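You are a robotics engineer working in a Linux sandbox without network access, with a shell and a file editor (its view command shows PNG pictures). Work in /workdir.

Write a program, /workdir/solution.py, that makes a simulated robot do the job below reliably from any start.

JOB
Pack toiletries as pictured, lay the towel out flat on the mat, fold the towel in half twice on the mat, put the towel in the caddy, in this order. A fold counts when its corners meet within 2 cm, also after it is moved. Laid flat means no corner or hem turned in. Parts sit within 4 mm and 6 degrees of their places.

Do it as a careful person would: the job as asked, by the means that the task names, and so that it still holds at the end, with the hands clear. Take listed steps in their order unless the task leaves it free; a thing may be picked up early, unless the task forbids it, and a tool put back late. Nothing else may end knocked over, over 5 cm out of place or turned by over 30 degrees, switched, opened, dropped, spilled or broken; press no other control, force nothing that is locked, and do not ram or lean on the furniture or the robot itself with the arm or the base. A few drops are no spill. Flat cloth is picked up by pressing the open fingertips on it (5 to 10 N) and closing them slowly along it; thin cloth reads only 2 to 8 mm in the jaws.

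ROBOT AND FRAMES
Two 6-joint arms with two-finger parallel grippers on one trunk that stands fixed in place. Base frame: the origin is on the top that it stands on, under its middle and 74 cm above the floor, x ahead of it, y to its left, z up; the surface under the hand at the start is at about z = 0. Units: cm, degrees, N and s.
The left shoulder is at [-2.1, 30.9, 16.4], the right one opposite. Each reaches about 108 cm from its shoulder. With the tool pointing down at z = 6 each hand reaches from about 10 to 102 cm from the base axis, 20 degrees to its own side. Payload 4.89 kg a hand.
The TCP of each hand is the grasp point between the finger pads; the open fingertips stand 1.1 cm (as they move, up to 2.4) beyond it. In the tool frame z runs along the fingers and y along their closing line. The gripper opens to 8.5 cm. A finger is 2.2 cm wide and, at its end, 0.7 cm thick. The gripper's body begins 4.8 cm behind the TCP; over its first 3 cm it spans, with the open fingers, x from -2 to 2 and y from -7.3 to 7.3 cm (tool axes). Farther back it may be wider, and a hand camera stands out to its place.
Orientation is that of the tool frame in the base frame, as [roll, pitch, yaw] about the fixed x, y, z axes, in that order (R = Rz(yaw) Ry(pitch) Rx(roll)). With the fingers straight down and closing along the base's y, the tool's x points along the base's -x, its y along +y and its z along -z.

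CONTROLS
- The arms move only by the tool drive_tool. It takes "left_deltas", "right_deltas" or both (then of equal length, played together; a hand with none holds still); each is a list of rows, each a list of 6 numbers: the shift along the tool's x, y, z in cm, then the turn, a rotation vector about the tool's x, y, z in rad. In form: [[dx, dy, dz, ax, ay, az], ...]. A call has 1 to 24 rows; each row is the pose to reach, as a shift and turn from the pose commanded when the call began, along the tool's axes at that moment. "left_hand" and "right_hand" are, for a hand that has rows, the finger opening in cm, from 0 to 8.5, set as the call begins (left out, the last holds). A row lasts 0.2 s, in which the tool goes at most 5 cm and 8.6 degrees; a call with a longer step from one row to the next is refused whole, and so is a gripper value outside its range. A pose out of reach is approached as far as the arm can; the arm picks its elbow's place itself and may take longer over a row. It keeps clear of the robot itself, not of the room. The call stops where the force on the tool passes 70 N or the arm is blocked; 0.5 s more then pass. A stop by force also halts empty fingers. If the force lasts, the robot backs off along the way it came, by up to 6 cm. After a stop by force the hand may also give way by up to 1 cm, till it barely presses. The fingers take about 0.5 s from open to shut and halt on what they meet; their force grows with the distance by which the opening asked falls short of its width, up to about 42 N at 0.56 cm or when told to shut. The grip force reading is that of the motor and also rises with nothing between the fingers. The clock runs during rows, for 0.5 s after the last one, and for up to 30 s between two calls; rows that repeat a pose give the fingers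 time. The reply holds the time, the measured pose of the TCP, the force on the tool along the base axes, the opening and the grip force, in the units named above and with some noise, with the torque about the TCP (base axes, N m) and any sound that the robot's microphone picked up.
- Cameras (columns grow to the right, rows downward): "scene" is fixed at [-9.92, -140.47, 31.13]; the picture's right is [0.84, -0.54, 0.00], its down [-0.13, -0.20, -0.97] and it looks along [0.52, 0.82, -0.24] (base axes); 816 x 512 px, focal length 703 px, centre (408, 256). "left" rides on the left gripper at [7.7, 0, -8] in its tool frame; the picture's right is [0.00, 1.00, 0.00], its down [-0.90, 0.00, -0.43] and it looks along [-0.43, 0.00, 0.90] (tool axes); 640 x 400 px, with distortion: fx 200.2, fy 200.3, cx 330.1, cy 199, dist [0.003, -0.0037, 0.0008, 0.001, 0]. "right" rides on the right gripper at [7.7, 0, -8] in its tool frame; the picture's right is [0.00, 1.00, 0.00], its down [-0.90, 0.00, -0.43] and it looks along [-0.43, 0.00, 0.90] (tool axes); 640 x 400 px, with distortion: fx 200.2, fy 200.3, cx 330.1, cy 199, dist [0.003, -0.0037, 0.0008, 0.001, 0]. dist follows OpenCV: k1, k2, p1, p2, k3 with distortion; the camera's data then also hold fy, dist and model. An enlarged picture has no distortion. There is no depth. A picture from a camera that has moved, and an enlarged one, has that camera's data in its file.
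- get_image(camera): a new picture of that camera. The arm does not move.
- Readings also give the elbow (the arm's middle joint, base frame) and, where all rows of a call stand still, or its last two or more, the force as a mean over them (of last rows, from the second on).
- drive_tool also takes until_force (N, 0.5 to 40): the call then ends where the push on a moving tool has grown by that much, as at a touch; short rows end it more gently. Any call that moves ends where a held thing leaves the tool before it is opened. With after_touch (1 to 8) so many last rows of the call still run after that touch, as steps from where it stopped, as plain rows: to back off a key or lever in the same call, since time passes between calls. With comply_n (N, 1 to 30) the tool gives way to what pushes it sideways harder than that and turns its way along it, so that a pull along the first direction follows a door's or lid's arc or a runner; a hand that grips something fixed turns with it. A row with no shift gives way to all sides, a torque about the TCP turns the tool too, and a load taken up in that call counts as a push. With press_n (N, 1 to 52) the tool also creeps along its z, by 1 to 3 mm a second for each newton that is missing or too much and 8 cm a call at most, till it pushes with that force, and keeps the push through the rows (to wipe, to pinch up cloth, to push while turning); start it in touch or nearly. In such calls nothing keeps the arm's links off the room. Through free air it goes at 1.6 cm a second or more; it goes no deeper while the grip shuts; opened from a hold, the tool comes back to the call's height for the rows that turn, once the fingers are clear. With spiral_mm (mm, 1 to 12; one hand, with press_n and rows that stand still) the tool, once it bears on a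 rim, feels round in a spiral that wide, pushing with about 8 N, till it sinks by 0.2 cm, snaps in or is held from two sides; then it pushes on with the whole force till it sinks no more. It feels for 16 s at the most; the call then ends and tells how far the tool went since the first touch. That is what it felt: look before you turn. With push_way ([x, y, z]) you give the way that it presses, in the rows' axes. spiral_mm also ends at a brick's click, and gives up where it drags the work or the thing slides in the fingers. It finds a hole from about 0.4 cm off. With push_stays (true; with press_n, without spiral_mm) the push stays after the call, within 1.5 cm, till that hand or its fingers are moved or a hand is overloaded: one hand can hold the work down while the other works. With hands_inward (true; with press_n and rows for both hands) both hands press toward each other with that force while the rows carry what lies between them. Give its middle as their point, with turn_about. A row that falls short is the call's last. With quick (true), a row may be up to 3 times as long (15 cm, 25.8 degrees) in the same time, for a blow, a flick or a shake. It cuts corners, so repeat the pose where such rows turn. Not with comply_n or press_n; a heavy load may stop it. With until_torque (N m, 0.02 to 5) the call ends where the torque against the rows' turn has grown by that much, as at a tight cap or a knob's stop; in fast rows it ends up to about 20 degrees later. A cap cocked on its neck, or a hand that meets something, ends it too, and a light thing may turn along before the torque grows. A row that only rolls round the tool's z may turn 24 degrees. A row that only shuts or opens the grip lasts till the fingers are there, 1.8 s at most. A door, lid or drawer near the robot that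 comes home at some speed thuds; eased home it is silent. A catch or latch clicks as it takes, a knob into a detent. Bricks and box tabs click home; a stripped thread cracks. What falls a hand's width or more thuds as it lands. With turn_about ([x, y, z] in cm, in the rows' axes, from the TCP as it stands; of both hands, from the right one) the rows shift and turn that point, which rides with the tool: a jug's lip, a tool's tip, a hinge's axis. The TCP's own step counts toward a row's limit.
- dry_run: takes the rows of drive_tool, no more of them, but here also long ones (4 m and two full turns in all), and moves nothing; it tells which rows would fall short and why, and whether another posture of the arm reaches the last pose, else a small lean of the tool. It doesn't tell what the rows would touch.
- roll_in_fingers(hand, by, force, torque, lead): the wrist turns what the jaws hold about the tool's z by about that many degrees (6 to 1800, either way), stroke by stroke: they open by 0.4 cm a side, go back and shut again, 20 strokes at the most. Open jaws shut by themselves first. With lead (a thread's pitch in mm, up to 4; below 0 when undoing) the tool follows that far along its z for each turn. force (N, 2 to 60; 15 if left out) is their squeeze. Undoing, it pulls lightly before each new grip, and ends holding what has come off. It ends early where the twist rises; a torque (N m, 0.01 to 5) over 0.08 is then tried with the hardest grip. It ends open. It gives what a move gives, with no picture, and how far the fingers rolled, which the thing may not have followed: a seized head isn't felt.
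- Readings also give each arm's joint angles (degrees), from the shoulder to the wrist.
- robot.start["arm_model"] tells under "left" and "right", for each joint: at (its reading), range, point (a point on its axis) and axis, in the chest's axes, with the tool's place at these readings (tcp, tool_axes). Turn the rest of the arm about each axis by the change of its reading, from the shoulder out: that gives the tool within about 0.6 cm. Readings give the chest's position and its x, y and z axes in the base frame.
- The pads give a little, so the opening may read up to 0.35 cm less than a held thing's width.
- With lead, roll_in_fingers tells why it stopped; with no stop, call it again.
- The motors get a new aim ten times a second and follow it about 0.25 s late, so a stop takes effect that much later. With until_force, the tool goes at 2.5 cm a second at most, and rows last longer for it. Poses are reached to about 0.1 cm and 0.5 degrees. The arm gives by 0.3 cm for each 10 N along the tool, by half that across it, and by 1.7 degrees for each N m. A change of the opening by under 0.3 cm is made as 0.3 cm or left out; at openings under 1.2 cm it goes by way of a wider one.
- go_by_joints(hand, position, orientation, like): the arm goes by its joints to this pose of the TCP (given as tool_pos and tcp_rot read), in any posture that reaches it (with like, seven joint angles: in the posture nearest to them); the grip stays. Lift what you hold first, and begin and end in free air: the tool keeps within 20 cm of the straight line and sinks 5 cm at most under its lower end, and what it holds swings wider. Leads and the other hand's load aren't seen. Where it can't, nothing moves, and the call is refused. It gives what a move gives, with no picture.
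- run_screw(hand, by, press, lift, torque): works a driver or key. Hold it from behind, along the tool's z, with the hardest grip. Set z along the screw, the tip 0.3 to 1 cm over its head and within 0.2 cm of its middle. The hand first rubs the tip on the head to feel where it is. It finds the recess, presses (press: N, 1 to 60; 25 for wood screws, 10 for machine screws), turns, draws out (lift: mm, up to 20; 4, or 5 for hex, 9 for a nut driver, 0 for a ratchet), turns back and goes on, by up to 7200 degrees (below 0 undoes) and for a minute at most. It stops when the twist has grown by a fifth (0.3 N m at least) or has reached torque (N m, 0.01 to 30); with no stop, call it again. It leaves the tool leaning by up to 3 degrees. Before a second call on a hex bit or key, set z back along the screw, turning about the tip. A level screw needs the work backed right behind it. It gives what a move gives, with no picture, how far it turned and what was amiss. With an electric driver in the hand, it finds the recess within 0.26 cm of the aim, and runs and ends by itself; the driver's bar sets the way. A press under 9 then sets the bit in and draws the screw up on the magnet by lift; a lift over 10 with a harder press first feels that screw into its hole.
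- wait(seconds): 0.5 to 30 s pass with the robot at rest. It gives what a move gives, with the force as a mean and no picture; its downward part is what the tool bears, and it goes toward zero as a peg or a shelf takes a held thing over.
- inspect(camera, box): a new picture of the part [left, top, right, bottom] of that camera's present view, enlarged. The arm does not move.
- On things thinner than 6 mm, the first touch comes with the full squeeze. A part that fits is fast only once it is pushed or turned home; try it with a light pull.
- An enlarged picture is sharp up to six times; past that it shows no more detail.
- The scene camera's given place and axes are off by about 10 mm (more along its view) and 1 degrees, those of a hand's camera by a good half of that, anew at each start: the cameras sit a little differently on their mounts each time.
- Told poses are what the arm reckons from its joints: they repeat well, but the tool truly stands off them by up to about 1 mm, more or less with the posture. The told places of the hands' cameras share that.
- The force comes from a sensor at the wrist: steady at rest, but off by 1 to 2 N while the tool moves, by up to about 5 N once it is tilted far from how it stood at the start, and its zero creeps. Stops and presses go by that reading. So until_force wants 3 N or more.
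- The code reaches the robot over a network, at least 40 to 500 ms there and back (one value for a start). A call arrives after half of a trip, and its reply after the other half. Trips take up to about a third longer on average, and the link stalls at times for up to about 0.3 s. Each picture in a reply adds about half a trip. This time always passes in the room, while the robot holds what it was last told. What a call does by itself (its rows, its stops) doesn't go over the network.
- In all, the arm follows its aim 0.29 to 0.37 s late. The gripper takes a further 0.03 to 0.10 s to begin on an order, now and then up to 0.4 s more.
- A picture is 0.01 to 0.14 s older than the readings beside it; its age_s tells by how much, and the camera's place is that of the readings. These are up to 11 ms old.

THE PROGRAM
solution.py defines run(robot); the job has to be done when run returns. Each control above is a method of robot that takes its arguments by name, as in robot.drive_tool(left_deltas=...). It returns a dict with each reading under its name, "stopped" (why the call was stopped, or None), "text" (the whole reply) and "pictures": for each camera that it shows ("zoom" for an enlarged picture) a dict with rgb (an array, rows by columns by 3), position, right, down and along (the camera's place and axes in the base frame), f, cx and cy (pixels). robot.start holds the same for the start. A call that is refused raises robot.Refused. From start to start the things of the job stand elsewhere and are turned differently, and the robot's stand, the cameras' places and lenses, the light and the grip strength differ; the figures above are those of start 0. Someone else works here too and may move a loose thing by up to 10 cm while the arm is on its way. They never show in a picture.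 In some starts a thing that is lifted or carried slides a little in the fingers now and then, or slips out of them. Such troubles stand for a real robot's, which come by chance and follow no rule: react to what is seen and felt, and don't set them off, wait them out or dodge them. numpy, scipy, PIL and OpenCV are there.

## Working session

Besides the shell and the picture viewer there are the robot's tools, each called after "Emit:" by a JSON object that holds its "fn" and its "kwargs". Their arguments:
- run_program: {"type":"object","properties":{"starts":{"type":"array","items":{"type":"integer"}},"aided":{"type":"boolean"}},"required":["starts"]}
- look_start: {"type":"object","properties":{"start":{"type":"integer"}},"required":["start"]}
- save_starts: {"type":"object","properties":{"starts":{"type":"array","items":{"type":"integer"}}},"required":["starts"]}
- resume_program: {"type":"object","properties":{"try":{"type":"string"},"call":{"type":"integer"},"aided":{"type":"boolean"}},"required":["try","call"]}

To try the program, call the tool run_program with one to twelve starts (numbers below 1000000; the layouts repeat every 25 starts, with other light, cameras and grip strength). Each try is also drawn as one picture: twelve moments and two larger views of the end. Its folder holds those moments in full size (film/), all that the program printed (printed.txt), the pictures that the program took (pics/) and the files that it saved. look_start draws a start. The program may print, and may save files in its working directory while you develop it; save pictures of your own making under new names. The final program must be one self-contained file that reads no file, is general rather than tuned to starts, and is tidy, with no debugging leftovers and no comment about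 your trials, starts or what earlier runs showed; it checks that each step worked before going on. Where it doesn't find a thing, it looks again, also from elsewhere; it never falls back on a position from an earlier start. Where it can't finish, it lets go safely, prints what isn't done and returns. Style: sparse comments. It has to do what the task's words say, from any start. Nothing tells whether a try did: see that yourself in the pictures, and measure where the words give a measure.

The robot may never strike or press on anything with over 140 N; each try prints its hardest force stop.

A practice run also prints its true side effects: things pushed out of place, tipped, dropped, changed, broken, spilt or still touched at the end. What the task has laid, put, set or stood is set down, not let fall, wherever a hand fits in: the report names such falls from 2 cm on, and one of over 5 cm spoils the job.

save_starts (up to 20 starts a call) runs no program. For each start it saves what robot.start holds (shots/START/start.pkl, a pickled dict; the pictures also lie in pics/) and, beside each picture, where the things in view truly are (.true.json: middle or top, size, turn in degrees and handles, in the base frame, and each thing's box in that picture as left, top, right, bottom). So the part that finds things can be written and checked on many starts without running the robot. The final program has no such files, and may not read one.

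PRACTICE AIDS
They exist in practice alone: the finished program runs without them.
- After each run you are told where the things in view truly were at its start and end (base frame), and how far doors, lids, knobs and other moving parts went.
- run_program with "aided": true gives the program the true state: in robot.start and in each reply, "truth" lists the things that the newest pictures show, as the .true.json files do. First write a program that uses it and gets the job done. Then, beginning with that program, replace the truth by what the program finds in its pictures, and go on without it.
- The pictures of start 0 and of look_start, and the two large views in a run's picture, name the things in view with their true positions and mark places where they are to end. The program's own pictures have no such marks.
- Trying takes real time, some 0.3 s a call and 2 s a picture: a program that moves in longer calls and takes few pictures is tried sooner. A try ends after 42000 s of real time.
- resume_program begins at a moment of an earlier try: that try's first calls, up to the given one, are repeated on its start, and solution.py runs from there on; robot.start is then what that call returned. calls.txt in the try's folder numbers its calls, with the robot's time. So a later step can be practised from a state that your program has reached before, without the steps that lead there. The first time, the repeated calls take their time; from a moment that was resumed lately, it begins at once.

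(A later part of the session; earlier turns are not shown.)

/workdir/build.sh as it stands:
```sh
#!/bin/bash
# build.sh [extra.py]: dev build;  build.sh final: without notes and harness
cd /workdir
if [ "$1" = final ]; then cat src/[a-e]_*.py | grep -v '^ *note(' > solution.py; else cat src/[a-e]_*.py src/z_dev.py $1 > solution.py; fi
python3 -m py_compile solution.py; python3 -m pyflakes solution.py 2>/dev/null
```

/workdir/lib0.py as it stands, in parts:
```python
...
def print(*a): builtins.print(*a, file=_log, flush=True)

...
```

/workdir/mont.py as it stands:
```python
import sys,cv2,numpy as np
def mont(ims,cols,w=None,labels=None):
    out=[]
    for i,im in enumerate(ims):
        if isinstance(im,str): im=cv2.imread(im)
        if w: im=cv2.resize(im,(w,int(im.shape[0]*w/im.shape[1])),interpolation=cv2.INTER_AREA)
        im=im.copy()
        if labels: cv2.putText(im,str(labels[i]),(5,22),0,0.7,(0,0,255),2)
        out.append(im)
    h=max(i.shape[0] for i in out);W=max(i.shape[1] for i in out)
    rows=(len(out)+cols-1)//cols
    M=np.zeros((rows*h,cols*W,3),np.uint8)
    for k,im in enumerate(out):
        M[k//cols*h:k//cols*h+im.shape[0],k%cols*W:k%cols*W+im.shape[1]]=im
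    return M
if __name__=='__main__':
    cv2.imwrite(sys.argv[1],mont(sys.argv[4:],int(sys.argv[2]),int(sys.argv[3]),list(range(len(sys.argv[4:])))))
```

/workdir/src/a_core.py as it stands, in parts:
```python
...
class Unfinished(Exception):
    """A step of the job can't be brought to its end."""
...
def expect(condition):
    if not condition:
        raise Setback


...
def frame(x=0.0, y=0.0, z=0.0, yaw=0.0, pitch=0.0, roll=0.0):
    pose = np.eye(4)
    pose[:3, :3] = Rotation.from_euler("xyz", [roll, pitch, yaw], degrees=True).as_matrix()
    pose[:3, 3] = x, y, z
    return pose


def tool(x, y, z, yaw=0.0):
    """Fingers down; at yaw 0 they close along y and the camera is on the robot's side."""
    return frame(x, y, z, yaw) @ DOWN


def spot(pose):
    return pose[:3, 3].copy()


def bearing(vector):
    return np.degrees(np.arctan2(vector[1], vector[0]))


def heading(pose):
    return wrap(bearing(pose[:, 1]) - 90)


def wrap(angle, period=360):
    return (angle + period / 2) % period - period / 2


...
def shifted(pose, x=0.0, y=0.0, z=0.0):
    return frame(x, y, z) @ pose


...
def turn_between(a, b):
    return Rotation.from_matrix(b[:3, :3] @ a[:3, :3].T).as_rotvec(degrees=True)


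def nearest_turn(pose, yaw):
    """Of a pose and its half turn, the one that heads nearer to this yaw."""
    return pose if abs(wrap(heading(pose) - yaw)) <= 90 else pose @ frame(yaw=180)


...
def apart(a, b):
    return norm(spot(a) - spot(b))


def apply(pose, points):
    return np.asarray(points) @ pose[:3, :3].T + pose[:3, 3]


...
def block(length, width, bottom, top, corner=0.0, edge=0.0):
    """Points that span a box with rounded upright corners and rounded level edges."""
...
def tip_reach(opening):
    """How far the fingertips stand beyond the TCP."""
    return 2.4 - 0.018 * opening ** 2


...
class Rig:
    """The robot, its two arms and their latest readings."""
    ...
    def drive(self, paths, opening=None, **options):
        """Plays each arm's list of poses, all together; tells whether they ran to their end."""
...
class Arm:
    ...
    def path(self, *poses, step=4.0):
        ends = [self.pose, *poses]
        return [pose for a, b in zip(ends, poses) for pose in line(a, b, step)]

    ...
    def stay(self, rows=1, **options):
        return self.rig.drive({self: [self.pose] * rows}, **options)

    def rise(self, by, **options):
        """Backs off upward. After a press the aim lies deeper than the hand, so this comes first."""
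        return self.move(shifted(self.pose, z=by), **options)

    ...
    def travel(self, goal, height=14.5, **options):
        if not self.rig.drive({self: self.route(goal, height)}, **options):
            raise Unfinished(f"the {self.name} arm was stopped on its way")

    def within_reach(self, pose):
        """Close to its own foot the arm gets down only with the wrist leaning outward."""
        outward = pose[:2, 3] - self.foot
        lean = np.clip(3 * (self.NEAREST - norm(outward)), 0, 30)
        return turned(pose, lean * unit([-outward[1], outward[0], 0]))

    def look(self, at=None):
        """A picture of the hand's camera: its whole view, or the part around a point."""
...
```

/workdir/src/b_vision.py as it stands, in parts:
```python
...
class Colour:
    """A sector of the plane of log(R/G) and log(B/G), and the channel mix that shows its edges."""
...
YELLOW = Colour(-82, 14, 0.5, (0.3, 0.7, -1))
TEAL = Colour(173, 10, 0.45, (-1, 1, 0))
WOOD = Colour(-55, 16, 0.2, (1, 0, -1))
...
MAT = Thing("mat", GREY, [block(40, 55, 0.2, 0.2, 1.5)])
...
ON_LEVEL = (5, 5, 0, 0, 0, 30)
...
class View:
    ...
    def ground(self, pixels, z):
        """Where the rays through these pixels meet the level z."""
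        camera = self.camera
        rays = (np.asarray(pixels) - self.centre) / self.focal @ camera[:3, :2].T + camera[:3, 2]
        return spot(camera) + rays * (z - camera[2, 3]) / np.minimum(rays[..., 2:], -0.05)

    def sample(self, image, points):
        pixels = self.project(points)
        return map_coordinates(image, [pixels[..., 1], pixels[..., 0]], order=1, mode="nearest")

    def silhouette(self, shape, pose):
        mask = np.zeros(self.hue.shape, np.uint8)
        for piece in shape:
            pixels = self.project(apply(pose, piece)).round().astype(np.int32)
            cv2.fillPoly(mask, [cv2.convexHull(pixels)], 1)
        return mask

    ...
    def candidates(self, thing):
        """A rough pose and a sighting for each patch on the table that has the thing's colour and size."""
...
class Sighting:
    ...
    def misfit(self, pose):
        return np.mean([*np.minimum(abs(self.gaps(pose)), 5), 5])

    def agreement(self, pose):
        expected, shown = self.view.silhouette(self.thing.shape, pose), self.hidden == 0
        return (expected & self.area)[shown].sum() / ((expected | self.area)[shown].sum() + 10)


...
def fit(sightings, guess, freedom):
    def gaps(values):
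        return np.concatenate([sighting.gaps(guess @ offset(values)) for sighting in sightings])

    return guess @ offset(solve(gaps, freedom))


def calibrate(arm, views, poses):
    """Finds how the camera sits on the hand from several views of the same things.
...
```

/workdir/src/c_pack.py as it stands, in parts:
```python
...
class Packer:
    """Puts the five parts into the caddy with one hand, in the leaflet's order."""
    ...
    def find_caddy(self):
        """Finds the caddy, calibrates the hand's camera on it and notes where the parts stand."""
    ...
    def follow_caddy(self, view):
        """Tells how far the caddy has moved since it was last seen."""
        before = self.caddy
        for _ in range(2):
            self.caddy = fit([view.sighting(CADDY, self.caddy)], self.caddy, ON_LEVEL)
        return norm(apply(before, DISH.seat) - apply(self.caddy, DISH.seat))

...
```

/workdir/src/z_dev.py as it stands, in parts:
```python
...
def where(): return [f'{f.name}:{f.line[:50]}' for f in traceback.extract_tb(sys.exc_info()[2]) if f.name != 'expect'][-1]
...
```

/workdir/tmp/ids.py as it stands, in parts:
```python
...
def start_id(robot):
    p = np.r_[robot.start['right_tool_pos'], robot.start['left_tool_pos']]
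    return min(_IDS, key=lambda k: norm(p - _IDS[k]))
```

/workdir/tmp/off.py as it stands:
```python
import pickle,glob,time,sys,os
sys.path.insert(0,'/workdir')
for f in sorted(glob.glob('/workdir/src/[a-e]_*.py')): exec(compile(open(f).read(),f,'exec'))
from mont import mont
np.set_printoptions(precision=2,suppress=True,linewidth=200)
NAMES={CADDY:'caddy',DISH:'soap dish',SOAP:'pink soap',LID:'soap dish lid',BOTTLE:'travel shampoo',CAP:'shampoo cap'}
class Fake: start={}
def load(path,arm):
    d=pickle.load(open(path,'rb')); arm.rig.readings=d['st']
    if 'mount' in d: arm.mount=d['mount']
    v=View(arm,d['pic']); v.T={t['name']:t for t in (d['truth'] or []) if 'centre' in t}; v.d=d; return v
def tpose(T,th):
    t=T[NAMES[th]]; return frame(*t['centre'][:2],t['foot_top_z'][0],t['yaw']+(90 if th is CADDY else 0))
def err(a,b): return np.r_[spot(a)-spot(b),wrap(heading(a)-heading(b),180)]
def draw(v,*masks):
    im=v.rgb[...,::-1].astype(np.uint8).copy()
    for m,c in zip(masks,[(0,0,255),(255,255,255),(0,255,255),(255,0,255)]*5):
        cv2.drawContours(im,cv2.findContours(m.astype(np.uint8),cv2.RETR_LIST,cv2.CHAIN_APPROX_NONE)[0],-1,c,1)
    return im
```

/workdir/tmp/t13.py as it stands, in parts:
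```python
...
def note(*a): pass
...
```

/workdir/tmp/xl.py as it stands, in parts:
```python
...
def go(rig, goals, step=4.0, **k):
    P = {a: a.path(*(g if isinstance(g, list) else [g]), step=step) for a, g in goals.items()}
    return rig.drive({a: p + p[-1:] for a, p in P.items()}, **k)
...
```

View /workdir/tmp/m.jpg

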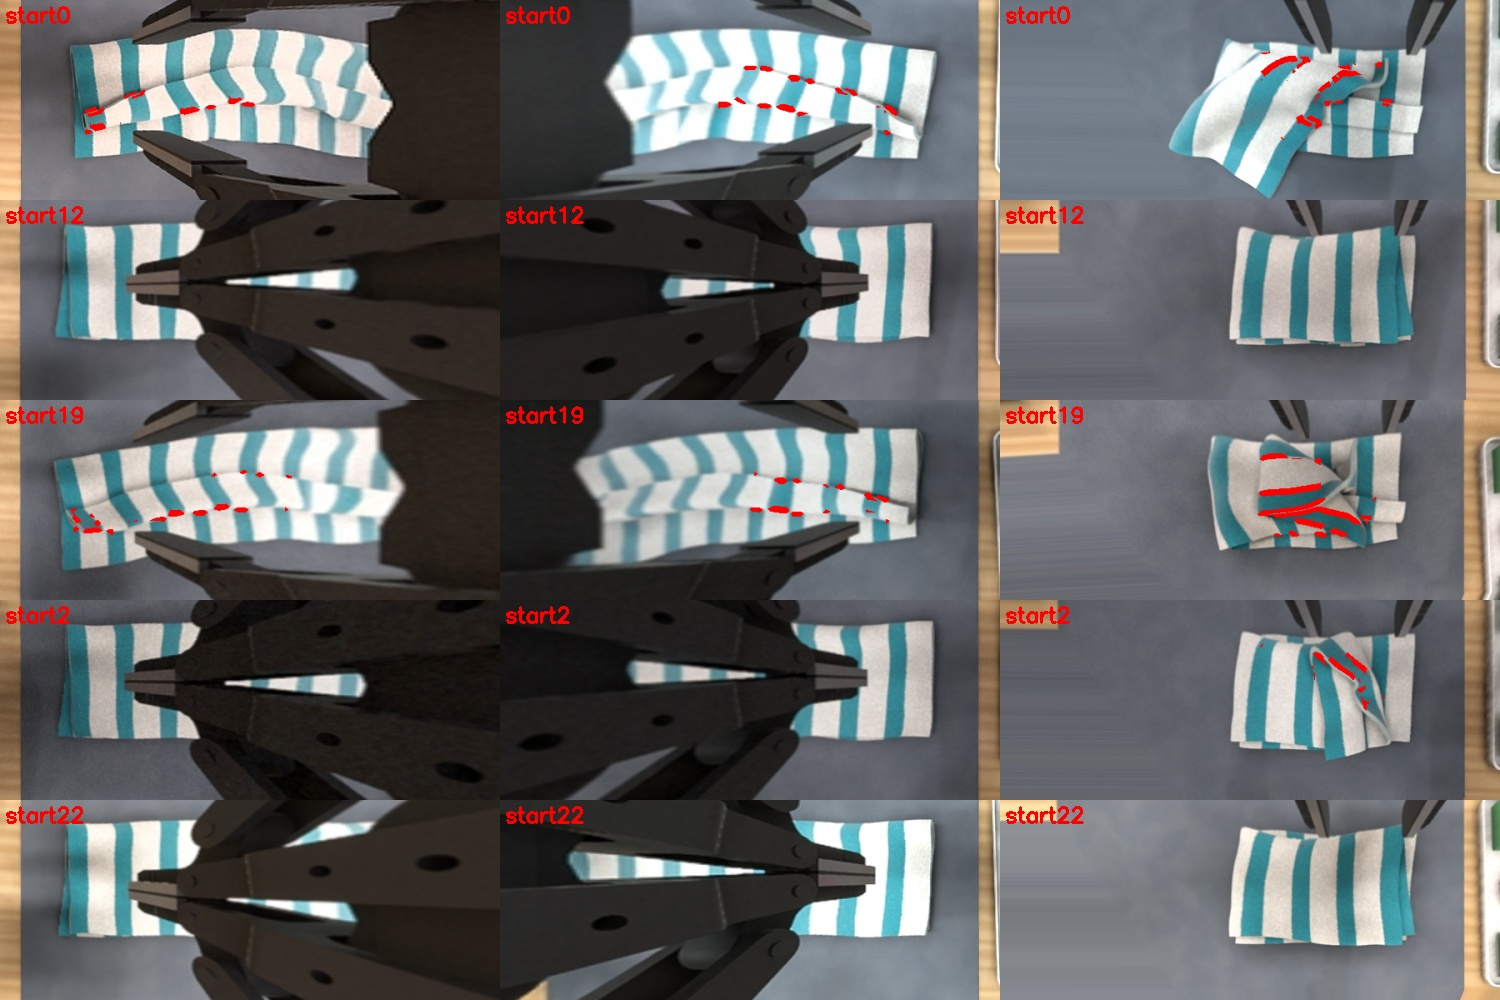

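```bash
cd /workdir && cat > tmp/t16.py <<'EOF'
exec(open('tmp/off.py').read())
rig=Rig(Fake())
for f in sorted(glob.glob('runs/03[01]_*/w*stow_r.pkl')):
    v=load(f,rig.right); m=(v.saturation>0.45)&(abs(wrap(v.hue-160))<40)&(v.hand==0)&(v.log.max(2)>3.7)
    h=v.hue[m]%360; print(f[5:17],np.histogram(h,np.arange(140,190,3))[0]//30)
print(np.arange(140,190,3))
import random
H=[]
for f in sorted(glob.glob('runs/02[12]_*/w*find_caddy_r.pkl'))[1::4]:
    v=load(f,rig.right); m=(v.saturation>0.45)&(abs(wrap(v.hue-150))<16)&(v.hand==0); H.append(np.median(v.hue[m]))
print(np.array(H).round())
H=[]
for f in sorted(glob.glob('runs/029_*/w01[78]*.pkl')):
    v=load(f,rig.right if f[-5]=='r' else rig.left); m=(v.saturation>0.45)&(abs(wrap(v.hue-173))<20)&(v.hand==0); H.append(np.median(v.hue[m]%360))
print(np.array(H).round())
EOF
python3 tmp/t16.py
```

```text
030_start12/ [ 12  60 279 407  43   1   1   2   3  17  97  90   0   0   0   0]
030_start22/ [  0   1  30 195 526 212   2   2   3   3  15 239   0   0   0   0]
030_start3/w [  0   0  27 213 473  25   1   1   1   2  15 178   0   0   0   0]
030_start6/w [ 21  64 473 425   9   1   0   1   1  17 225   0   0   0   0   0]
031_start22/ [  0   0   9 184 703 183   4   3   3   5  20 190   0   0   0   0]
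[140 143 146 149 152 155 158 161 164 167 170 173 176 179 182 185 188]
[152. 149. 152. 153. 152. 150. 152. 152. 148. 151. 151. 150. 152. 149. 152. 153. 152. 150. 154. 152. 152. 148. 151. 150.]
[175. 170. 173. 173. 172. 173. 174. 175. 173. 172. 173. 173. 175. 175. 176. 174. 173. 174. 176. 176. 172. 172. 170. 166.]
```

```bash
cd /workdir && cp src/d_towel.py tmp/d_towel_old.py && cat > src/d_towel.py <<'EOF'
# ---------------------------------------------------------------- the towel

class Towel:
    """The towel as one picture shows it. Places are (x, y) in a frame that lies on the table."""

    def __init__(self, view, base, level):
        self.view, self.base, self.level = view, base, level
        self.area = self.patch()
        contours, _ = cv2.findContours(self.area, cv2.RETR_EXTERNAL, cv2.CHAIN_APPROX_NONE)
        expect(contours)
        self.pixels = np.vstack(contours)[:, 0]

    def patch(self):
        """The teal stripes and the white between them, which is brighter and warmer than the mat."""
        view = self.view
        teal = view.mask(TEAL) & view.silhouette([block(56, 90, 0, 0)], self.base @ frame(-8, 8))
        away = cv2.distanceTransform(1 - teal, cv2.DIST_L2, 3)
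        whiteness = cv2.GaussianBlur(view.log @ np.float32([2, 1, -2]), (0, 0), 0.8)
        plain = view.neutral & (view.hand == 0) & (away > 3)
        expect((plain & (away < 12)).sum() > 100)
        bright = np.percentile(whiteness[plain & (away < 12)], 85)
        dark = np.percentile(whiteness[plain & (away < 70)], 25)
        white = view.neutral & (whiteness > bright - np.clip(0.55 * (bright - dark), 0.3, 0.7))
        blend = (away < 5) & (abs(wrap(view.hue - TEAL.hue)) < TEAL.spread) & (view.saturation > 0.28)
        mask = cv2.morphologyEx(teal | (white | blend) & (view.hand == 0), cv2.MORPH_CLOSE, np.ones((7, 7)))
        count, labels = cv2.connectedComponents(cv2.morphologyEx(mask, cv2.MORPH_OPEN, np.ones((3, 3))))
        shares = np.bincount(labels[teal > 0], minlength=count)
        return ((labels > 0) & (shares[labels] > 0.1 * teal.sum())).astype(np.uint8)

    def outline(self, level=None):
        return apply(inv(self.base), self.view.ground(self.pixels, level or self.level))[:, :2]

    def corner(self, ahead, left):
        points = self.outline()
        return points[np.argmax(points @ (ahead, left))]

    @property
    def corners(self):
        return np.array([self.corner(*signs) for signs in CORNERS])

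    @property
    def pose(self):
        return frame(*self.corners.mean(0), 0, bearing(CORNERS[:, 1] @ self.corners) - 90)

    @property
    def sides(self):
        """The lengths of its left and right end, and of its near and far edge."""
        return norm(self.corners[[[0, 1], [0, 3]]] - self.corners[[[3, 2], [1, 2]]], axis=2)

    def span(self, signs, axis, level):
        """From a corner along an axis to the crease, just inside the towel's edge."""
        inward = (self.corner(*signs) - self.outline(level)) * signs
        return inward[abs(inward[:, 1 - axis] - 4) < 2, axis].max(initial=0)

    def is_smooth(self):
        """The stripes' edges run straight across, unless a hem is turned in."""
        grid = np.stack(np.meshgrid(np.arange(-20, 20, 0.1), np.arange(-28, 28, 0.1), [self.level], indexing="ij"), -1)
        grid = apply(self.base @ self.pose, grid[:, :, 0])
        inner = cv2.erode(self.view.sample(self.area, grid), np.ones((25, 25))) > 0
        stripes = self.view.sample(self.view.log[..., 1] - self.view.log[..., 0], grid)
        across, along = np.abs(np.gradient(cv2.GaussianBlur(stripes, (0, 0), 1.5)))
        edges = inner & (np.hypot(across, along) > 0.04)
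        note("jog", 100 * (edges & (across > along)).sum() / (1 + edges.sum()))
        return (edges & (across > along)).sum() < 0.04 * edges.sum()


CORNERS = np.array([(-1, 1), (-1, -1), (1, -1), (1, 1)])


def arc(start, end, height):
    """Points along a half ellipse."""
    angles = np.linspace(0, np.pi, 21)[1:, None]
    return start + np.subtract(end, start) * (1 - np.cos(angles)) / 2 + np.sin(angles) * (0, 0, height)


class Folder:
    """Lays the towel on the mat, folds it twice and puts it in the caddy.

    Points are those of the fingertips, in the mat's frame.
    """

    HOME = frame(3, 0.5)

    def __init__(self, rig, packer):
        self.rig, self.packer = rig, packer
        self.mat = self.near = self.far = None

    def run(self):
        self.find_mat()
        for turn in range(14):
            try:
                if self.advance(self.overview(), turn):
                    return
            except Setback:
                note("SETBACK", where())
                self.let_go()
        raise Unfinished("the towel would not lie as it should")

    def advance(self, towel, turn):
        """Takes the step that the towel's state calls for; tells whether it is in the caddy."""
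        ends, edges = towel.sides
        note("sides", ends, edges, towel.pose)
        if ends.max() > 20:
            note("STAGE flat")
            if apart(towel.pose, self.HOME) > 1.8 or abs(heading(towel.pose)) > 2:
                self.slide(towel, self.HOME)
            elif ends.min() > 26.3 and edges.min() > 42.3 and towel.is_smooth():
                self.fold_once(towel)
            else:
                self.smooth(towel)
        elif edges.max() > 35:
            note("STAGE once")
            if not towel.is_smooth():
                self.turn_hem_out(towel.corners, 3 * (turn % 2))
            elif ends.max() < 15 and edges.max() < 46.3:
                self.fold_twice(towel)
            else:
                raise Unfinished("the corners of the first fold don't meet")
        else:
            note("STAGE twice")
            if not towel.is_smooth():
                self.turn_end_out(towel.corner(-1, -1))
            elif ends.max() < 17 and edges.max() < 25:
                return self.stow(towel)
            else:
                raise Unfinished("the corners of the second fold don't meet")
        return False

    # finding

    def find_mat(self):
        """Finds the mat with the right hand's camera and calibrates the left hand's camera on it."""
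        left, right = self.rig.left, self.rig.right
        for y in (min(self.packer.caddy[1, 3] + 55, 5), -30, 0, -55):
            right.travel(tool(40, y, 32), 22, opening=8.5)
            for rough, sighting in right.look().candidates(MAT):
                pose = fit([sighting], nearest_turn(rough @ frame(yaw=90), 0), ON_LEVEL)
                if sighting.agreement(pose) > 0.3 and sighting.misfit(pose) < 3.8:
                    self.mat = pose
            if self.mat is not None:
                break
        else:
            raise Unfinished("the mat was not found")
        y = self.mat[1, 3]
        note("mat", self.mat)
        self.park(right)
        views = []
        for pose in (tool(42, y + 20, 16, -90), tool(41, y - 12, 24), tool(42, y - 12, 22, 70)):
            left.travel(pose, 26)
            views.append(left.look())
        found, gap = calibrate(left, views, {MAT: self.mat})
        note("left calibrated", gap, found[MAT], spot(left.mount), turn_between(np.eye(4), left.mount))
        self.mat = found[MAT]
        self.near, self.far = (left, right) if y > 2 else (right, left)

    def park(self, arm):
        y = self.mat[1, 3]
        arm.travel(tool(36, max(y + 50, 45), 32) if arm.side > 0 else tool(40, min(y - 45, -45), 28), 26)

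    def overview(self):
        self.park(self.far)
        self.near.travel(self.mat @ tool(3, 4, 28), 22, opening=8.5)
        towel = Towel(self.near.look(apply(self.mat, (0, 4, 0))), self.mat, 0.5)
        ends, edges = towel.sides
        towel.level += 0.5 * (ends.max() < 20) + 0.8 * (edges.max() < 35)
        return towel

    def look_closely(self, arm, towel, signs):
        """A corner's place as seen from where the hand is; it must lie where the overview showed it."""
        corner = Towel(arm.look(), self.mat, towel.level).corner(*signs)
        note("closely", corner, corner - towel.corner(*signs))
        expect(norm(corner - towel.corner(*signs)) < 1.5)
        return corner

    # moving

    def tips(self, arm, point, yaw, opening):
        return arm.within_reach(self.mat @ tool(*point, yaw)) @ frame(z=-tip_reach(opening))

    def approach(self, points, turn, opening):
        """With a turn of 90 the jaws close along x and the cameras are on the inner side."""
        for arm in (self.near, self.far):
            if arm in points:
                arm.travel(self.tips(arm, points[arm], -turn * arm.side, opening), 22, opening=opening)

    def move(self, ways, turn, opening, step=4.0):
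        """Moves the fingertips of each hand through its points, all hands together."""
        poses = {arm: [self.tips(arm, point, -turn * arm.side, opening) for point in way] for arm, way in ways.items()}
        paths = {arm: arm.path(*way, way[-1], step=step) for arm, way in poses.items()}
        expect(self.rig.drive(paths, opening=opening or None))

    def touch(self, places, level, turn, opening):
        self.move({arm: [(*place, level + 4), (*place, level + 1.2)] for arm, place in places.items()}, turn, opening, 3)
        for arm in places:
            arm.move(shifted(arm.pose, z=-3), step=0.4, until_force=3.5)

    def lift(self, arms, by):
        return self.rig.drive({arm: arm.path(*[shifted(arm.pose, z=by)] * 2) for arm in arms})

    def pinch(self, places, layers, turn, opening):
        """Presses the open fingertips on the cloth and closes them along it."""
        self.touch(places, 0.5 * layers, turn, opening)
        self.rig.drive({arm: [arm.pose] * 2 for arm in places}, opening=0, press_n=7)
        self.lift(places, 0.6)
        expect(all(arm.opening > 0.29 * layers for arm in places))

    def let_go(self):
        arms = (self.near, self.far)
        self.rig.drive({arm: [arm.pose] for arm in arms}, opening=5)
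        self.lift(arms, 6)

    # laying out

    def slide(self, towel, goal):
        """Both hands draw the towel along under their fingertips."""
        places = {self.rig.left: apply(towel.pose, (0, 7, 0))[:2], self.rig.right: apply(towel.pose, (0, -19.5, 0))[:2]}
        self.approach({arm: (*place, 6) for arm, place in places.items()}, 90, 7)
        self.touch(places, 0.5, 90, 7)
        shift = self.mat @ goal @ inv(self.mat @ towel.pose)
        self.rig.drive({arm: arm.path(*[shift @ arm.pose] * 2, step=1.2) for arm in places}, press_n=5)
        self.lift(places, 5)

    def smooth(self, towel):
        """Strokes from the middle out past the corners, just above the cloth."""
        arms = (self.near, self.far)
        self.approach({arm: apply(towel.pose, (0, 11 * arm.side, 6)) for arm in arms}, 0, 1.5)
        for ahead in (-1, 1):
            stroke = [(3, 11, 4), (3, 11, 0.7), (14, 22, 0.7), (14, 22, 4)]
            self.move({arm: apply(towel.pose, np.multiply(stroke, (ahead * arm.side, arm.side, 1))) for arm in arms}, 0, 1.5, 1.5)

    # folding

    def fold_once(self, towel):
        """Both hands bring the far corners onto the near ones."""
        arms = (self.near, self.far)
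        self.approach({arm: (*towel.corner(1, arm.side) - (6, 7 * arm.side), 5) for arm in arms}, 90, 4.8)
        grips = {arm: self.look_closely(arm, towel, (1, arm.side)) - (2.75, 2.4 * arm.side) for arm in arms}
        self.pinch(grips, 1, 90, 4.8)

        def aim(arm, hand):
            held = Towel(arm.look(), self.mat, 0.5)
            corner, span = held.corner(-1, arm.side), held.span((-1, arm.side), 0, 1.2)
            note("WIDTH", arm.name[0], hand - corner, span)
            goal = corner + (6.95, -2.33 * arm.side - 0.7)
            return corner, goal + (0.6 * (hand[0] - 2 * (span - 13.55) - goal[0]), 0)

        ends = {arm: towel.corner(-1, arm.side) + (9.5, -2.33 * arm.side - 0.7) for arm in arms}
        corners = self.bring_over(grips, ends, aim, 90, (0.8, 3.1, 6))
        self.turn_hem_out([corners[self.rig.left], corners[self.rig.right]])

    def fold_twice(self, towel):
        """One hand brings the left end onto the right one."""
        arm = self.near
        self.approach({arm: (*towel.corner(-1, 1) + (7, -4.2), 6)}, 0, 5)
        grip = self.look_closely(arm, towel, (-1, 1)) + (5.5, -4.1)
        self.pinch({arm: grip}, 2, 0, 5)

        def aim(arm, hand):
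            held = Towel(arm.look(), self.mat, 1.2)
            corner, span = held.corner(-1, -1), held.span((-1, -1), 1, 1.6)
            note("WIDTH", hand - corner, span)
            goal = corner + (5.4, 8.2)
            return corner, goal + (0, 0.5 * (hand[1] - 2 * (span - 22.5) - goal[1]))

        corners = self.bring_over({arm: grip}, {arm: towel.corner(-1, -1) + (5.4, 11)}, aim, 0, (1.2, 5.1, 9))
        self.turn_end_out(corners[arm])

    def bring_over(self, grips, ends, aim, turn, heights):
        """Swings the held edge over, swings again till the crease lies right, and lets go.

        aim tells, for a hand at a place, the corner that it goes to and where the hand should be.
        """
        low, high, bow = heights
        ways = {arm: arc((*grips[arm], low), (*end, high), bow) for arm, end in ends.items()}
        self.move(ways, turn, 0)
        for _ in range(3):
            aims = {arm: aim(arm, way[-1, :2]) for arm, way in ways.items()}
            shifts = {arm: np.append(aims[arm][1] - way[-1, :2], 0) for arm, way in ways.items()}
            if not 0.35 < max(map(norm, shifts.values())) < 5:
                break
            self.move({arm: [*way[:-8:-1], *way[-7:] + shifts[arm]] for arm, way in ways.items()}, turn, 0)
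            ways = {arm: way + shifts[arm] for arm, way in ways.items()}
        self.rig.drive({arm: [arm.pose] for arm in ways}, opening=4.5)
        self.lift(ways, 4)
        return {arm: corner for arm, (corner, _) in aims.items()}

    def turn_hem_out(self, corners, inset=0):
        """A hem that was pinched from above falls back on the fold; the fingers roll it over."""
        stroke = [(12.5, 6), (12.5, 2.1), (9.5, 1.4), (2.8, 1.4), (2.8, 6)]
        starts = {self.rig.left: corners[0] - (0, 7 + inset), self.rig.right: corners[1] + (0, 7 + inset)}
        ways = {arm: [(x + ahead, y, z) for ahead, z in stroke] for arm, (x, y) in starts.items()}
        self.rake(ways, 0, 8)

    def turn_end_out(self, corner):
        stroke = [(17, 8), (17, 3.4), (14, 2.6), (3, 2.6), (3, 8)]
        self.rake({self.near: [(*corner + (6, left), z) for left, z in stroke]}, 90, 5.5)

    def rake(self, ways, turn, opening):
        if any(arm.pose[2, 3] > 16 for arm in ways):
            self.approach({arm: way[0] for arm, way in ways.items()}, turn, opening)
        self.move({arm: way[:1] for arm, way in ways.items()}, turn, opening)
        self.move(ways, turn, opening, 0.9)

    # stowing

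    def stow(self, towel):
        """Carries the towel by its open end and lays it, crease first, along the caddy's bay."""
        arm = self.rig.right
        self.park(self.rig.left)
        self.approach({arm: (*towel.corner(-1, -1) + (8, 6), 7)}, 0, 7)
        x, y = self.look_closely(arm, towel, (-1, -1)) + (6.2, 5.8)
        self.pinch({arm: (x, y)}, 4, 0, 7)
        self.move({arm: [(x, y + 1, 6), (x, y + 12, 22)]}, 0, 0, 2.5)
        note("STAGE hang")
        arm.travel(tool(40, self.packer.caddy[1, 3] + 22, 24))
        self.packer.follow_caddy(arm.look())

        def over_bay(x, z, lean):
            return self.packer.caddy @ frame(x, 0.5, z, 0, lean) @ tool(0, 0, tip_reach(0), -90)

        arm.travel(over_bay(1, 20, -15), 24)
        expect(arm.move(over_bay(4.5, 18, -15), over_bay(4.5, 15, -15), over_bay(-1.5, 10.5, 10),
                        over_bay(-7, 7, 55), over_bay(-7.5, 3.8, 55), over_bay(-6, 2.7, 6), step=1.3))
        arm.stay(3, press_n=6)
        arm.stay(3, opening=8.5, press_n=6)
        arm.rise(10)
        arm.travel(over_bay(-2, 14, 0))
        arm.look()
        note("STAGE stowed")
        return True


EOF
python3 - <<'EOF'
s=open('/workdir/src/b_vision.py').read()
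s=s.replace("TEAL = Colour(173, 10, 0.45","TEAL = Colour(174, 13, 0.45")
open('/workdir/src/b_vision.py','w').write(s)
EOF
cat > tmp/x7.py <<'EOF'
def dev_run(robot):
    note('start', start_id(robot))
    rig = Rig(robot)
    rig.drive({arm: arm.path(tool(*arm.pose[:2, 3], 38)) for arm in (rig.left, rig.right)})
    rig.left.travel(tool(36, 55, 40))
    p = Packer(rig.right); p.find_caddy()
    try: Folder(rig, p).run()
    except Unfinished as e: note('material UNFINISHED', e)
EOF
./build.sh "tmp/ids.py tmp/x7.py"; grep -h "left calibrated\|# mat" runs/022_*/log.txt | head -24; ls runs/022_start8/w*overview* | head -3
```

```text
  # mat [ 38.55 -32.77   0.    -0.09]
  # left calibrated 9.91 [ 38.51 -32.94   0.     0.02] [ 0.4   0.04 -0.02] [ 0.12 -0.03 -0.16]
  # mat [38.44 17.12  0.    0.24]
  # left calibrated 7.00 [38.48 16.96  0.    0.04] [-0.2  -0.5  -1.24] [-0.23  0.67 -0.05]
  # mat [ 38.55 -32.76   0.     0.06]
  # left calibrated 8.19 [ 38.44 -33.     0.    -0.07] [ 0.35 -0.    0.61] [-0.61  0.32  0.12]
  # mat [38.67 17.12  0.   -0.11]
  # left calibrated 24.10 [38.42 16.97  0.    0.01] [-0.    0.86  0.64] [-0.47  0.06 -0.31]
  # mat [38.65 22.09  0.   -0.09]
  # left calibrated 17.66 [38.48 21.95  0.    0.12] [-0.02 -0.48 -0.55] [-0.1  -0.32  0.2 ]
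  # mat [38.54 -2.76  0.   -0.08]
  # left calibrated 11.29 [38.49 -2.97  0.    0.12] [ 0.05  0.24 -0.21] [ 0.24 -0.26 -0.51]
  # mat [38.51  7.11  0.   -0.13]
  # left calibrated 25.97 [38.35  6.77  0.    0.67] [ 0.45  0.29 -0.41] [ 0.44  0.36 -0.33]
  # mat [38.48 17.11  0.   -0.11]
  # left calibrated 6.01 [38.51 17.03  0.    0.14] [ 0.11 -0.08 -1.39] [ 0.41 -0.08  0.52]
  # mat [38.61 17.25  0.    0.03]
  # left calibrated 20.89 [38.43 16.97  0.    0.07] [-0.13 -0.14 -0.12] [0.09 0.5  0.07]
  # mat [ 38.79 -32.82   0.    -0.09]
  # left calibrated 16.97 [ 38.52 -32.91   0.    -0.15] [ 0.14 -0.18 -1.68] [ 0.53  0.06 -0.34]
  # mat [38.55 -2.85  0.   -0.23]
  # left calibrated 20.49 [38.5  -3.06  0.    0.03] [ 0.27 -0.11  0.34] [ 0.62  0.3  -0.11]
  # mat [ 38.66 -32.89   0.    -0.08]
  # left calibrated 15.34 [ 38.39 -33.15   0.     0.2 ] [-0.57 -0.03  0.24] [-0.35  0.13  0.29]
runs/022_start8/w023_overview_r.pkl
runs/022_start8/w034_overview_r.pkl
runs/022_start8/w062_overview_r.pkl
```

```bash
cd /workdir && ls && cat build.sh && cat src/a_core.py
```

```text
__pycache__
build.sh
exp1.py
last.sh
lg.sh
lib0.py
mont.py
pics
runs
see.py
shots
sm.sh
solution.py
src
st.py
start0
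tab.py
tab2.py
tmp
#!/bin/bash
# build.sh [extra.py]: dev build;  build.sh final: without notes and harness
cd /workdir
if [ "$1" = final ]; then cat src/[a-e]_*.py | grep -v '^ *note(' > solution.py; else cat src/[a-e]_*.py src/z_dev.py $1 > solution.py; fi
python3 -m py_compile solution.py; python3 -m pyflakes solution.py 2>/dev/null
"""Packs the toiletries, lays the towel on the mat, folds it twice and puts it in the caddy.

Lengths are in cm and angles in degrees. A pose is a 4 x 4 matrix in the base frame.
"""
from dataclasses import dataclass

import cv2
import numpy as np
from numpy.linalg import inv, norm
from scipy.ndimage import gaussian_filter1d, map_coordinates
from scipy.spatial import ConvexHull
from scipy.spatial.transform import Rotation


class Unfinished(Exception):
    """A step of the job can't be brought to its end."""


class Setback(Exception):
    """One attempt at a step went wrong; the step may be tried again."""


def expect(condition):
    if not condition:
        raise Setback


# ---------------------------------------------------------------- geometry

DOWN = np.diag([-1.0, 1.0, -1.0, 1.0])
CAMERA_OFFSET = 7.7


def frame(x=0.0, y=0.0, z=0.0, yaw=0.0, pitch=0.0, roll=0.0):
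    pose = np.eye(4)
    pose[:3, :3] = Rotation.from_euler("xyz", [roll, pitch, yaw], degrees=True).as_matrix()
    pose[:3, 3] = x, y, z
    return pose


def tool(x, y, z, yaw=0.0):
    """Fingers down; at yaw 0 they close along y and the camera is on the robot's side."""
    return frame(x, y, z, yaw) @ DOWN


def spot(pose):
    return pose[:3, 3].copy()


def bearing(vector):
    return np.degrees(np.arctan2(vector[1], vector[0]))


def heading(pose):
    return wrap(bearing(pose[:, 1]) - 90)


def wrap(angle, period=360):
    return (angle + period / 2) % period - period / 2


def unit(vector):
    return np.asarray(vector) / (norm(vector, axis=-1, keepdims=True) + 1e-12)


def shifted(pose, x=0.0, y=0.0, z=0.0):
    return frame(x, y, z) @ pose


def at_height(pose, z):
    return shifted(pose, z=z - pose[2, 3])


def turned(pose, turn):
    """The pose turned in its place by a rotation vector in base axes."""
    pose = pose.copy()
    pose[:3, :3] = Rotation.from_rotvec(turn, degrees=True).as_matrix() @ pose[:3, :3]
    return pose


def offset(values):
    return turned(frame(*values[:3]), values[3:6])


def turn_between(a, b):
    return Rotation.from_matrix(b[:3, :3] @ a[:3, :3].T).as_rotvec(degrees=True)


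def nearest_turn(pose, yaw):
    """Of a pose and its half turn, the one that heads nearer to this yaw."""
    return pose if abs(wrap(heading(pose) - yaw)) <= 90 else pose @ frame(yaw=180)


def tilt(pose):
    return np.degrees(np.arccos(np.clip(pose[2, 2], -1, 1)))


def apart(a, b):
    return norm(spot(a) - spot(b))


def apply(pose, points):
    return np.asarray(points) @ pose[:3, :3].T + pose[:3, 3]


def line(a, b, step=4.0):
    shift, turn = spot(b) - spot(a), turn_between(a, b)
    rows = int(max(norm(shift) / step, norm(turn) / 7.5)) + 1
    return [turned(shifted(a, *shift * k), turn * k) for k in np.arange(1, rows + 1) / rows]


def block(length, width, bottom, top, corner=0.0, edge=0.0):
    """Points that span a box with rounded upright corners and rounded level edges."""
    points = []
    for lean in np.radians([0, 30, 60, 90] if edge else [0]):
        radius, inset = corner - edge * (1 - np.cos(lean)), edge * (1 - np.sin(lean))
        for angle in np.radians(np.arange(0, 91, 15) if corner else [0]):
            x = length / 2 - corner + radius * np.cos(angle)
            y = width / 2 - corner + radius * np.sin(angle)
            points += [(i * x, j * y, z) for i in (-1, 1) for j in (-1, 1)
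                       for z in (bottom + inset, top - inset)]
    return np.array(points)


def tip_reach(opening):
    """How far the fingertips stand beyond the TCP."""
    return 2.4 - 0.018 * opening ** 2


def hand_shape(opening):
    """Convex pieces of the gripper in the tool frame."""
    tip, inner = tip_reach(opening), opening / 2
    pad = [(x, y, z) for x in (-1.1, 1.1)
           for y, z in ((inner, tip), (inner + 0.7, tip), (inner, tip - 3.8), (inner + 2, tip - 3.8))]
    link = [(x, y, z) for x in (-1.9, 1.9)
            for y, z in ((inner + 0.3, tip - 3.8), (inner + 3, tip - 4.5), (inner + 3, -7.5), (0, -7))]
    palm = block(7.5, 7.5, -15, -6.5, 3.7)
    return [np.array(piece) * (1, side, 1) for piece in (pad, link) for side in (-1, 1)] + [
        np.vstack([palm, block(4, 6, -5, -4.8)])]


# ---------------------------------------------------------------- motion

class Rig:
    """The robot, its two arms and their latest readings."""

    def __init__(self, robot):
        self.robot = robot
        self.readings = dict(robot.start)
        self.left, self.right = Arm(self, "left", 1), Arm(self, "right", -1)
        self.clicks = 0

    def drive(self, paths, opening=None, **options):
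        """Plays each arm's list of poses, all together; tells whether they ran to their end."""
        rows = max(map(len, paths.values()))
        paths = {arm: [arm.pose] + path + path[-1:] * (rows - len(path)) for arm, path in paths.items()}
        for first in range(0, rows, 24):
            call = dict(options)
            for arm, path in paths.items():
                steps = inv(path[first]) @ np.array(path[first + 1:first + 25])
                turns = Rotation.from_matrix(steps[:, :3, :3]).as_rotvec()
                call[f"{arm.name}_deltas"] = np.hstack([steps[:, :3, 3], turns]).round(5).tolist()
                if opening is not None and first == 0:
                    call[f"{arm.name}_hand"] = float(opening)
            self.readings = self.robot.drive_tool(**call)
            self.clicks += "snap" in str(self.readings.get("heard"))
            if self.readings["stopped"]:
                return False
        return True


class Arm:
    NEAREST = 26.0

    def __init__(self, rig, name, side):
        self.rig, self.name, self.side = rig, name, side
        self.foot = np.array([6.0, 42.0 * side])
        self.mount = np.eye(4)

    def reading(self, key):
        return self.rig.readings[f"{self.name}_{key}"]

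    @property
    def pose(self):
        return frame(*self.reading("tool_pos"), *self.reading("tcp_rot")[::-1])

    @property
    def opening(self):
        return self.reading("opening")

    def path(self, *poses, step=4.0):
        ends = [self.pose, *poses]
        return [pose for a, b in zip(ends, poses) for pose in line(a, b, step)]

    def move(self, *poses, step=4.0, **options):
        return self.rig.drive({self: self.path(*poses, poses[-1], step=step)}, **options)

    def stay(self, rows=1, **options):
        return self.rig.drive({self: [self.pose] * rows}, **options)

    def rise(self, by, **options):
        """Backs off upward. After a press the aim lies deeper than the hand, so this comes first."""
        return self.move(shifted(self.pose, z=by), **options)

    def route(self, goal, height):
        """A path up to a free height, around the arm's own foot and down to the goal."""
        start = self.pose
        ends = [at_height(pose, max(height, pose[2, 3])) for pose in (start, goal)]
        keep = min(29, *(norm(pose[:2, 3] - self.foot) for pose in ends))
        middle = []
        for pose in line(*ends, 3.8):
            outward = pose[:2, 3] - self.foot
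            middle.append(shifted(pose, *unit(outward) * max(0, keep - norm(outward))))
        return self.path(ends[0], *middle, goal, step=4.6) + [goal]

    def travel(self, goal, height=14.5, **options):
        if not self.rig.drive({self: self.route(goal, height)}, **options):
            raise Unfinished(f"the {self.name} arm was stopped on its way")

    def within_reach(self, pose):
        """Close to its own foot the arm gets down only with the wrist leaning outward."""
        outward = pose[:2, 3] - self.foot
        lean = np.clip(3 * (self.NEAREST - norm(outward)), 0, 30)
        return turned(pose, lean * unit([-outward[1], outward[0], 0]))

    def look(self, at=None):
        """A picture of the hand's camera: its whole view, or the part around a point."""
        box = [0, 0, 640, 400]
        if at is not None:
            x, y, z = apply(inv(self.pose @ frame(CAMERA_OFFSET, 0, -8, pitch=-25.6)), at)
            left = int(np.clip(110 + 200 * y / z, 0, 200))
            top = int(np.clip(62 - 200 * x / z, 0, 125))
            box = [left, top, left + 440, top + 275]
        return View(self, self.rig.robot.inspect(camera=self.name, box=box)["pictures"]["zoom"])
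```

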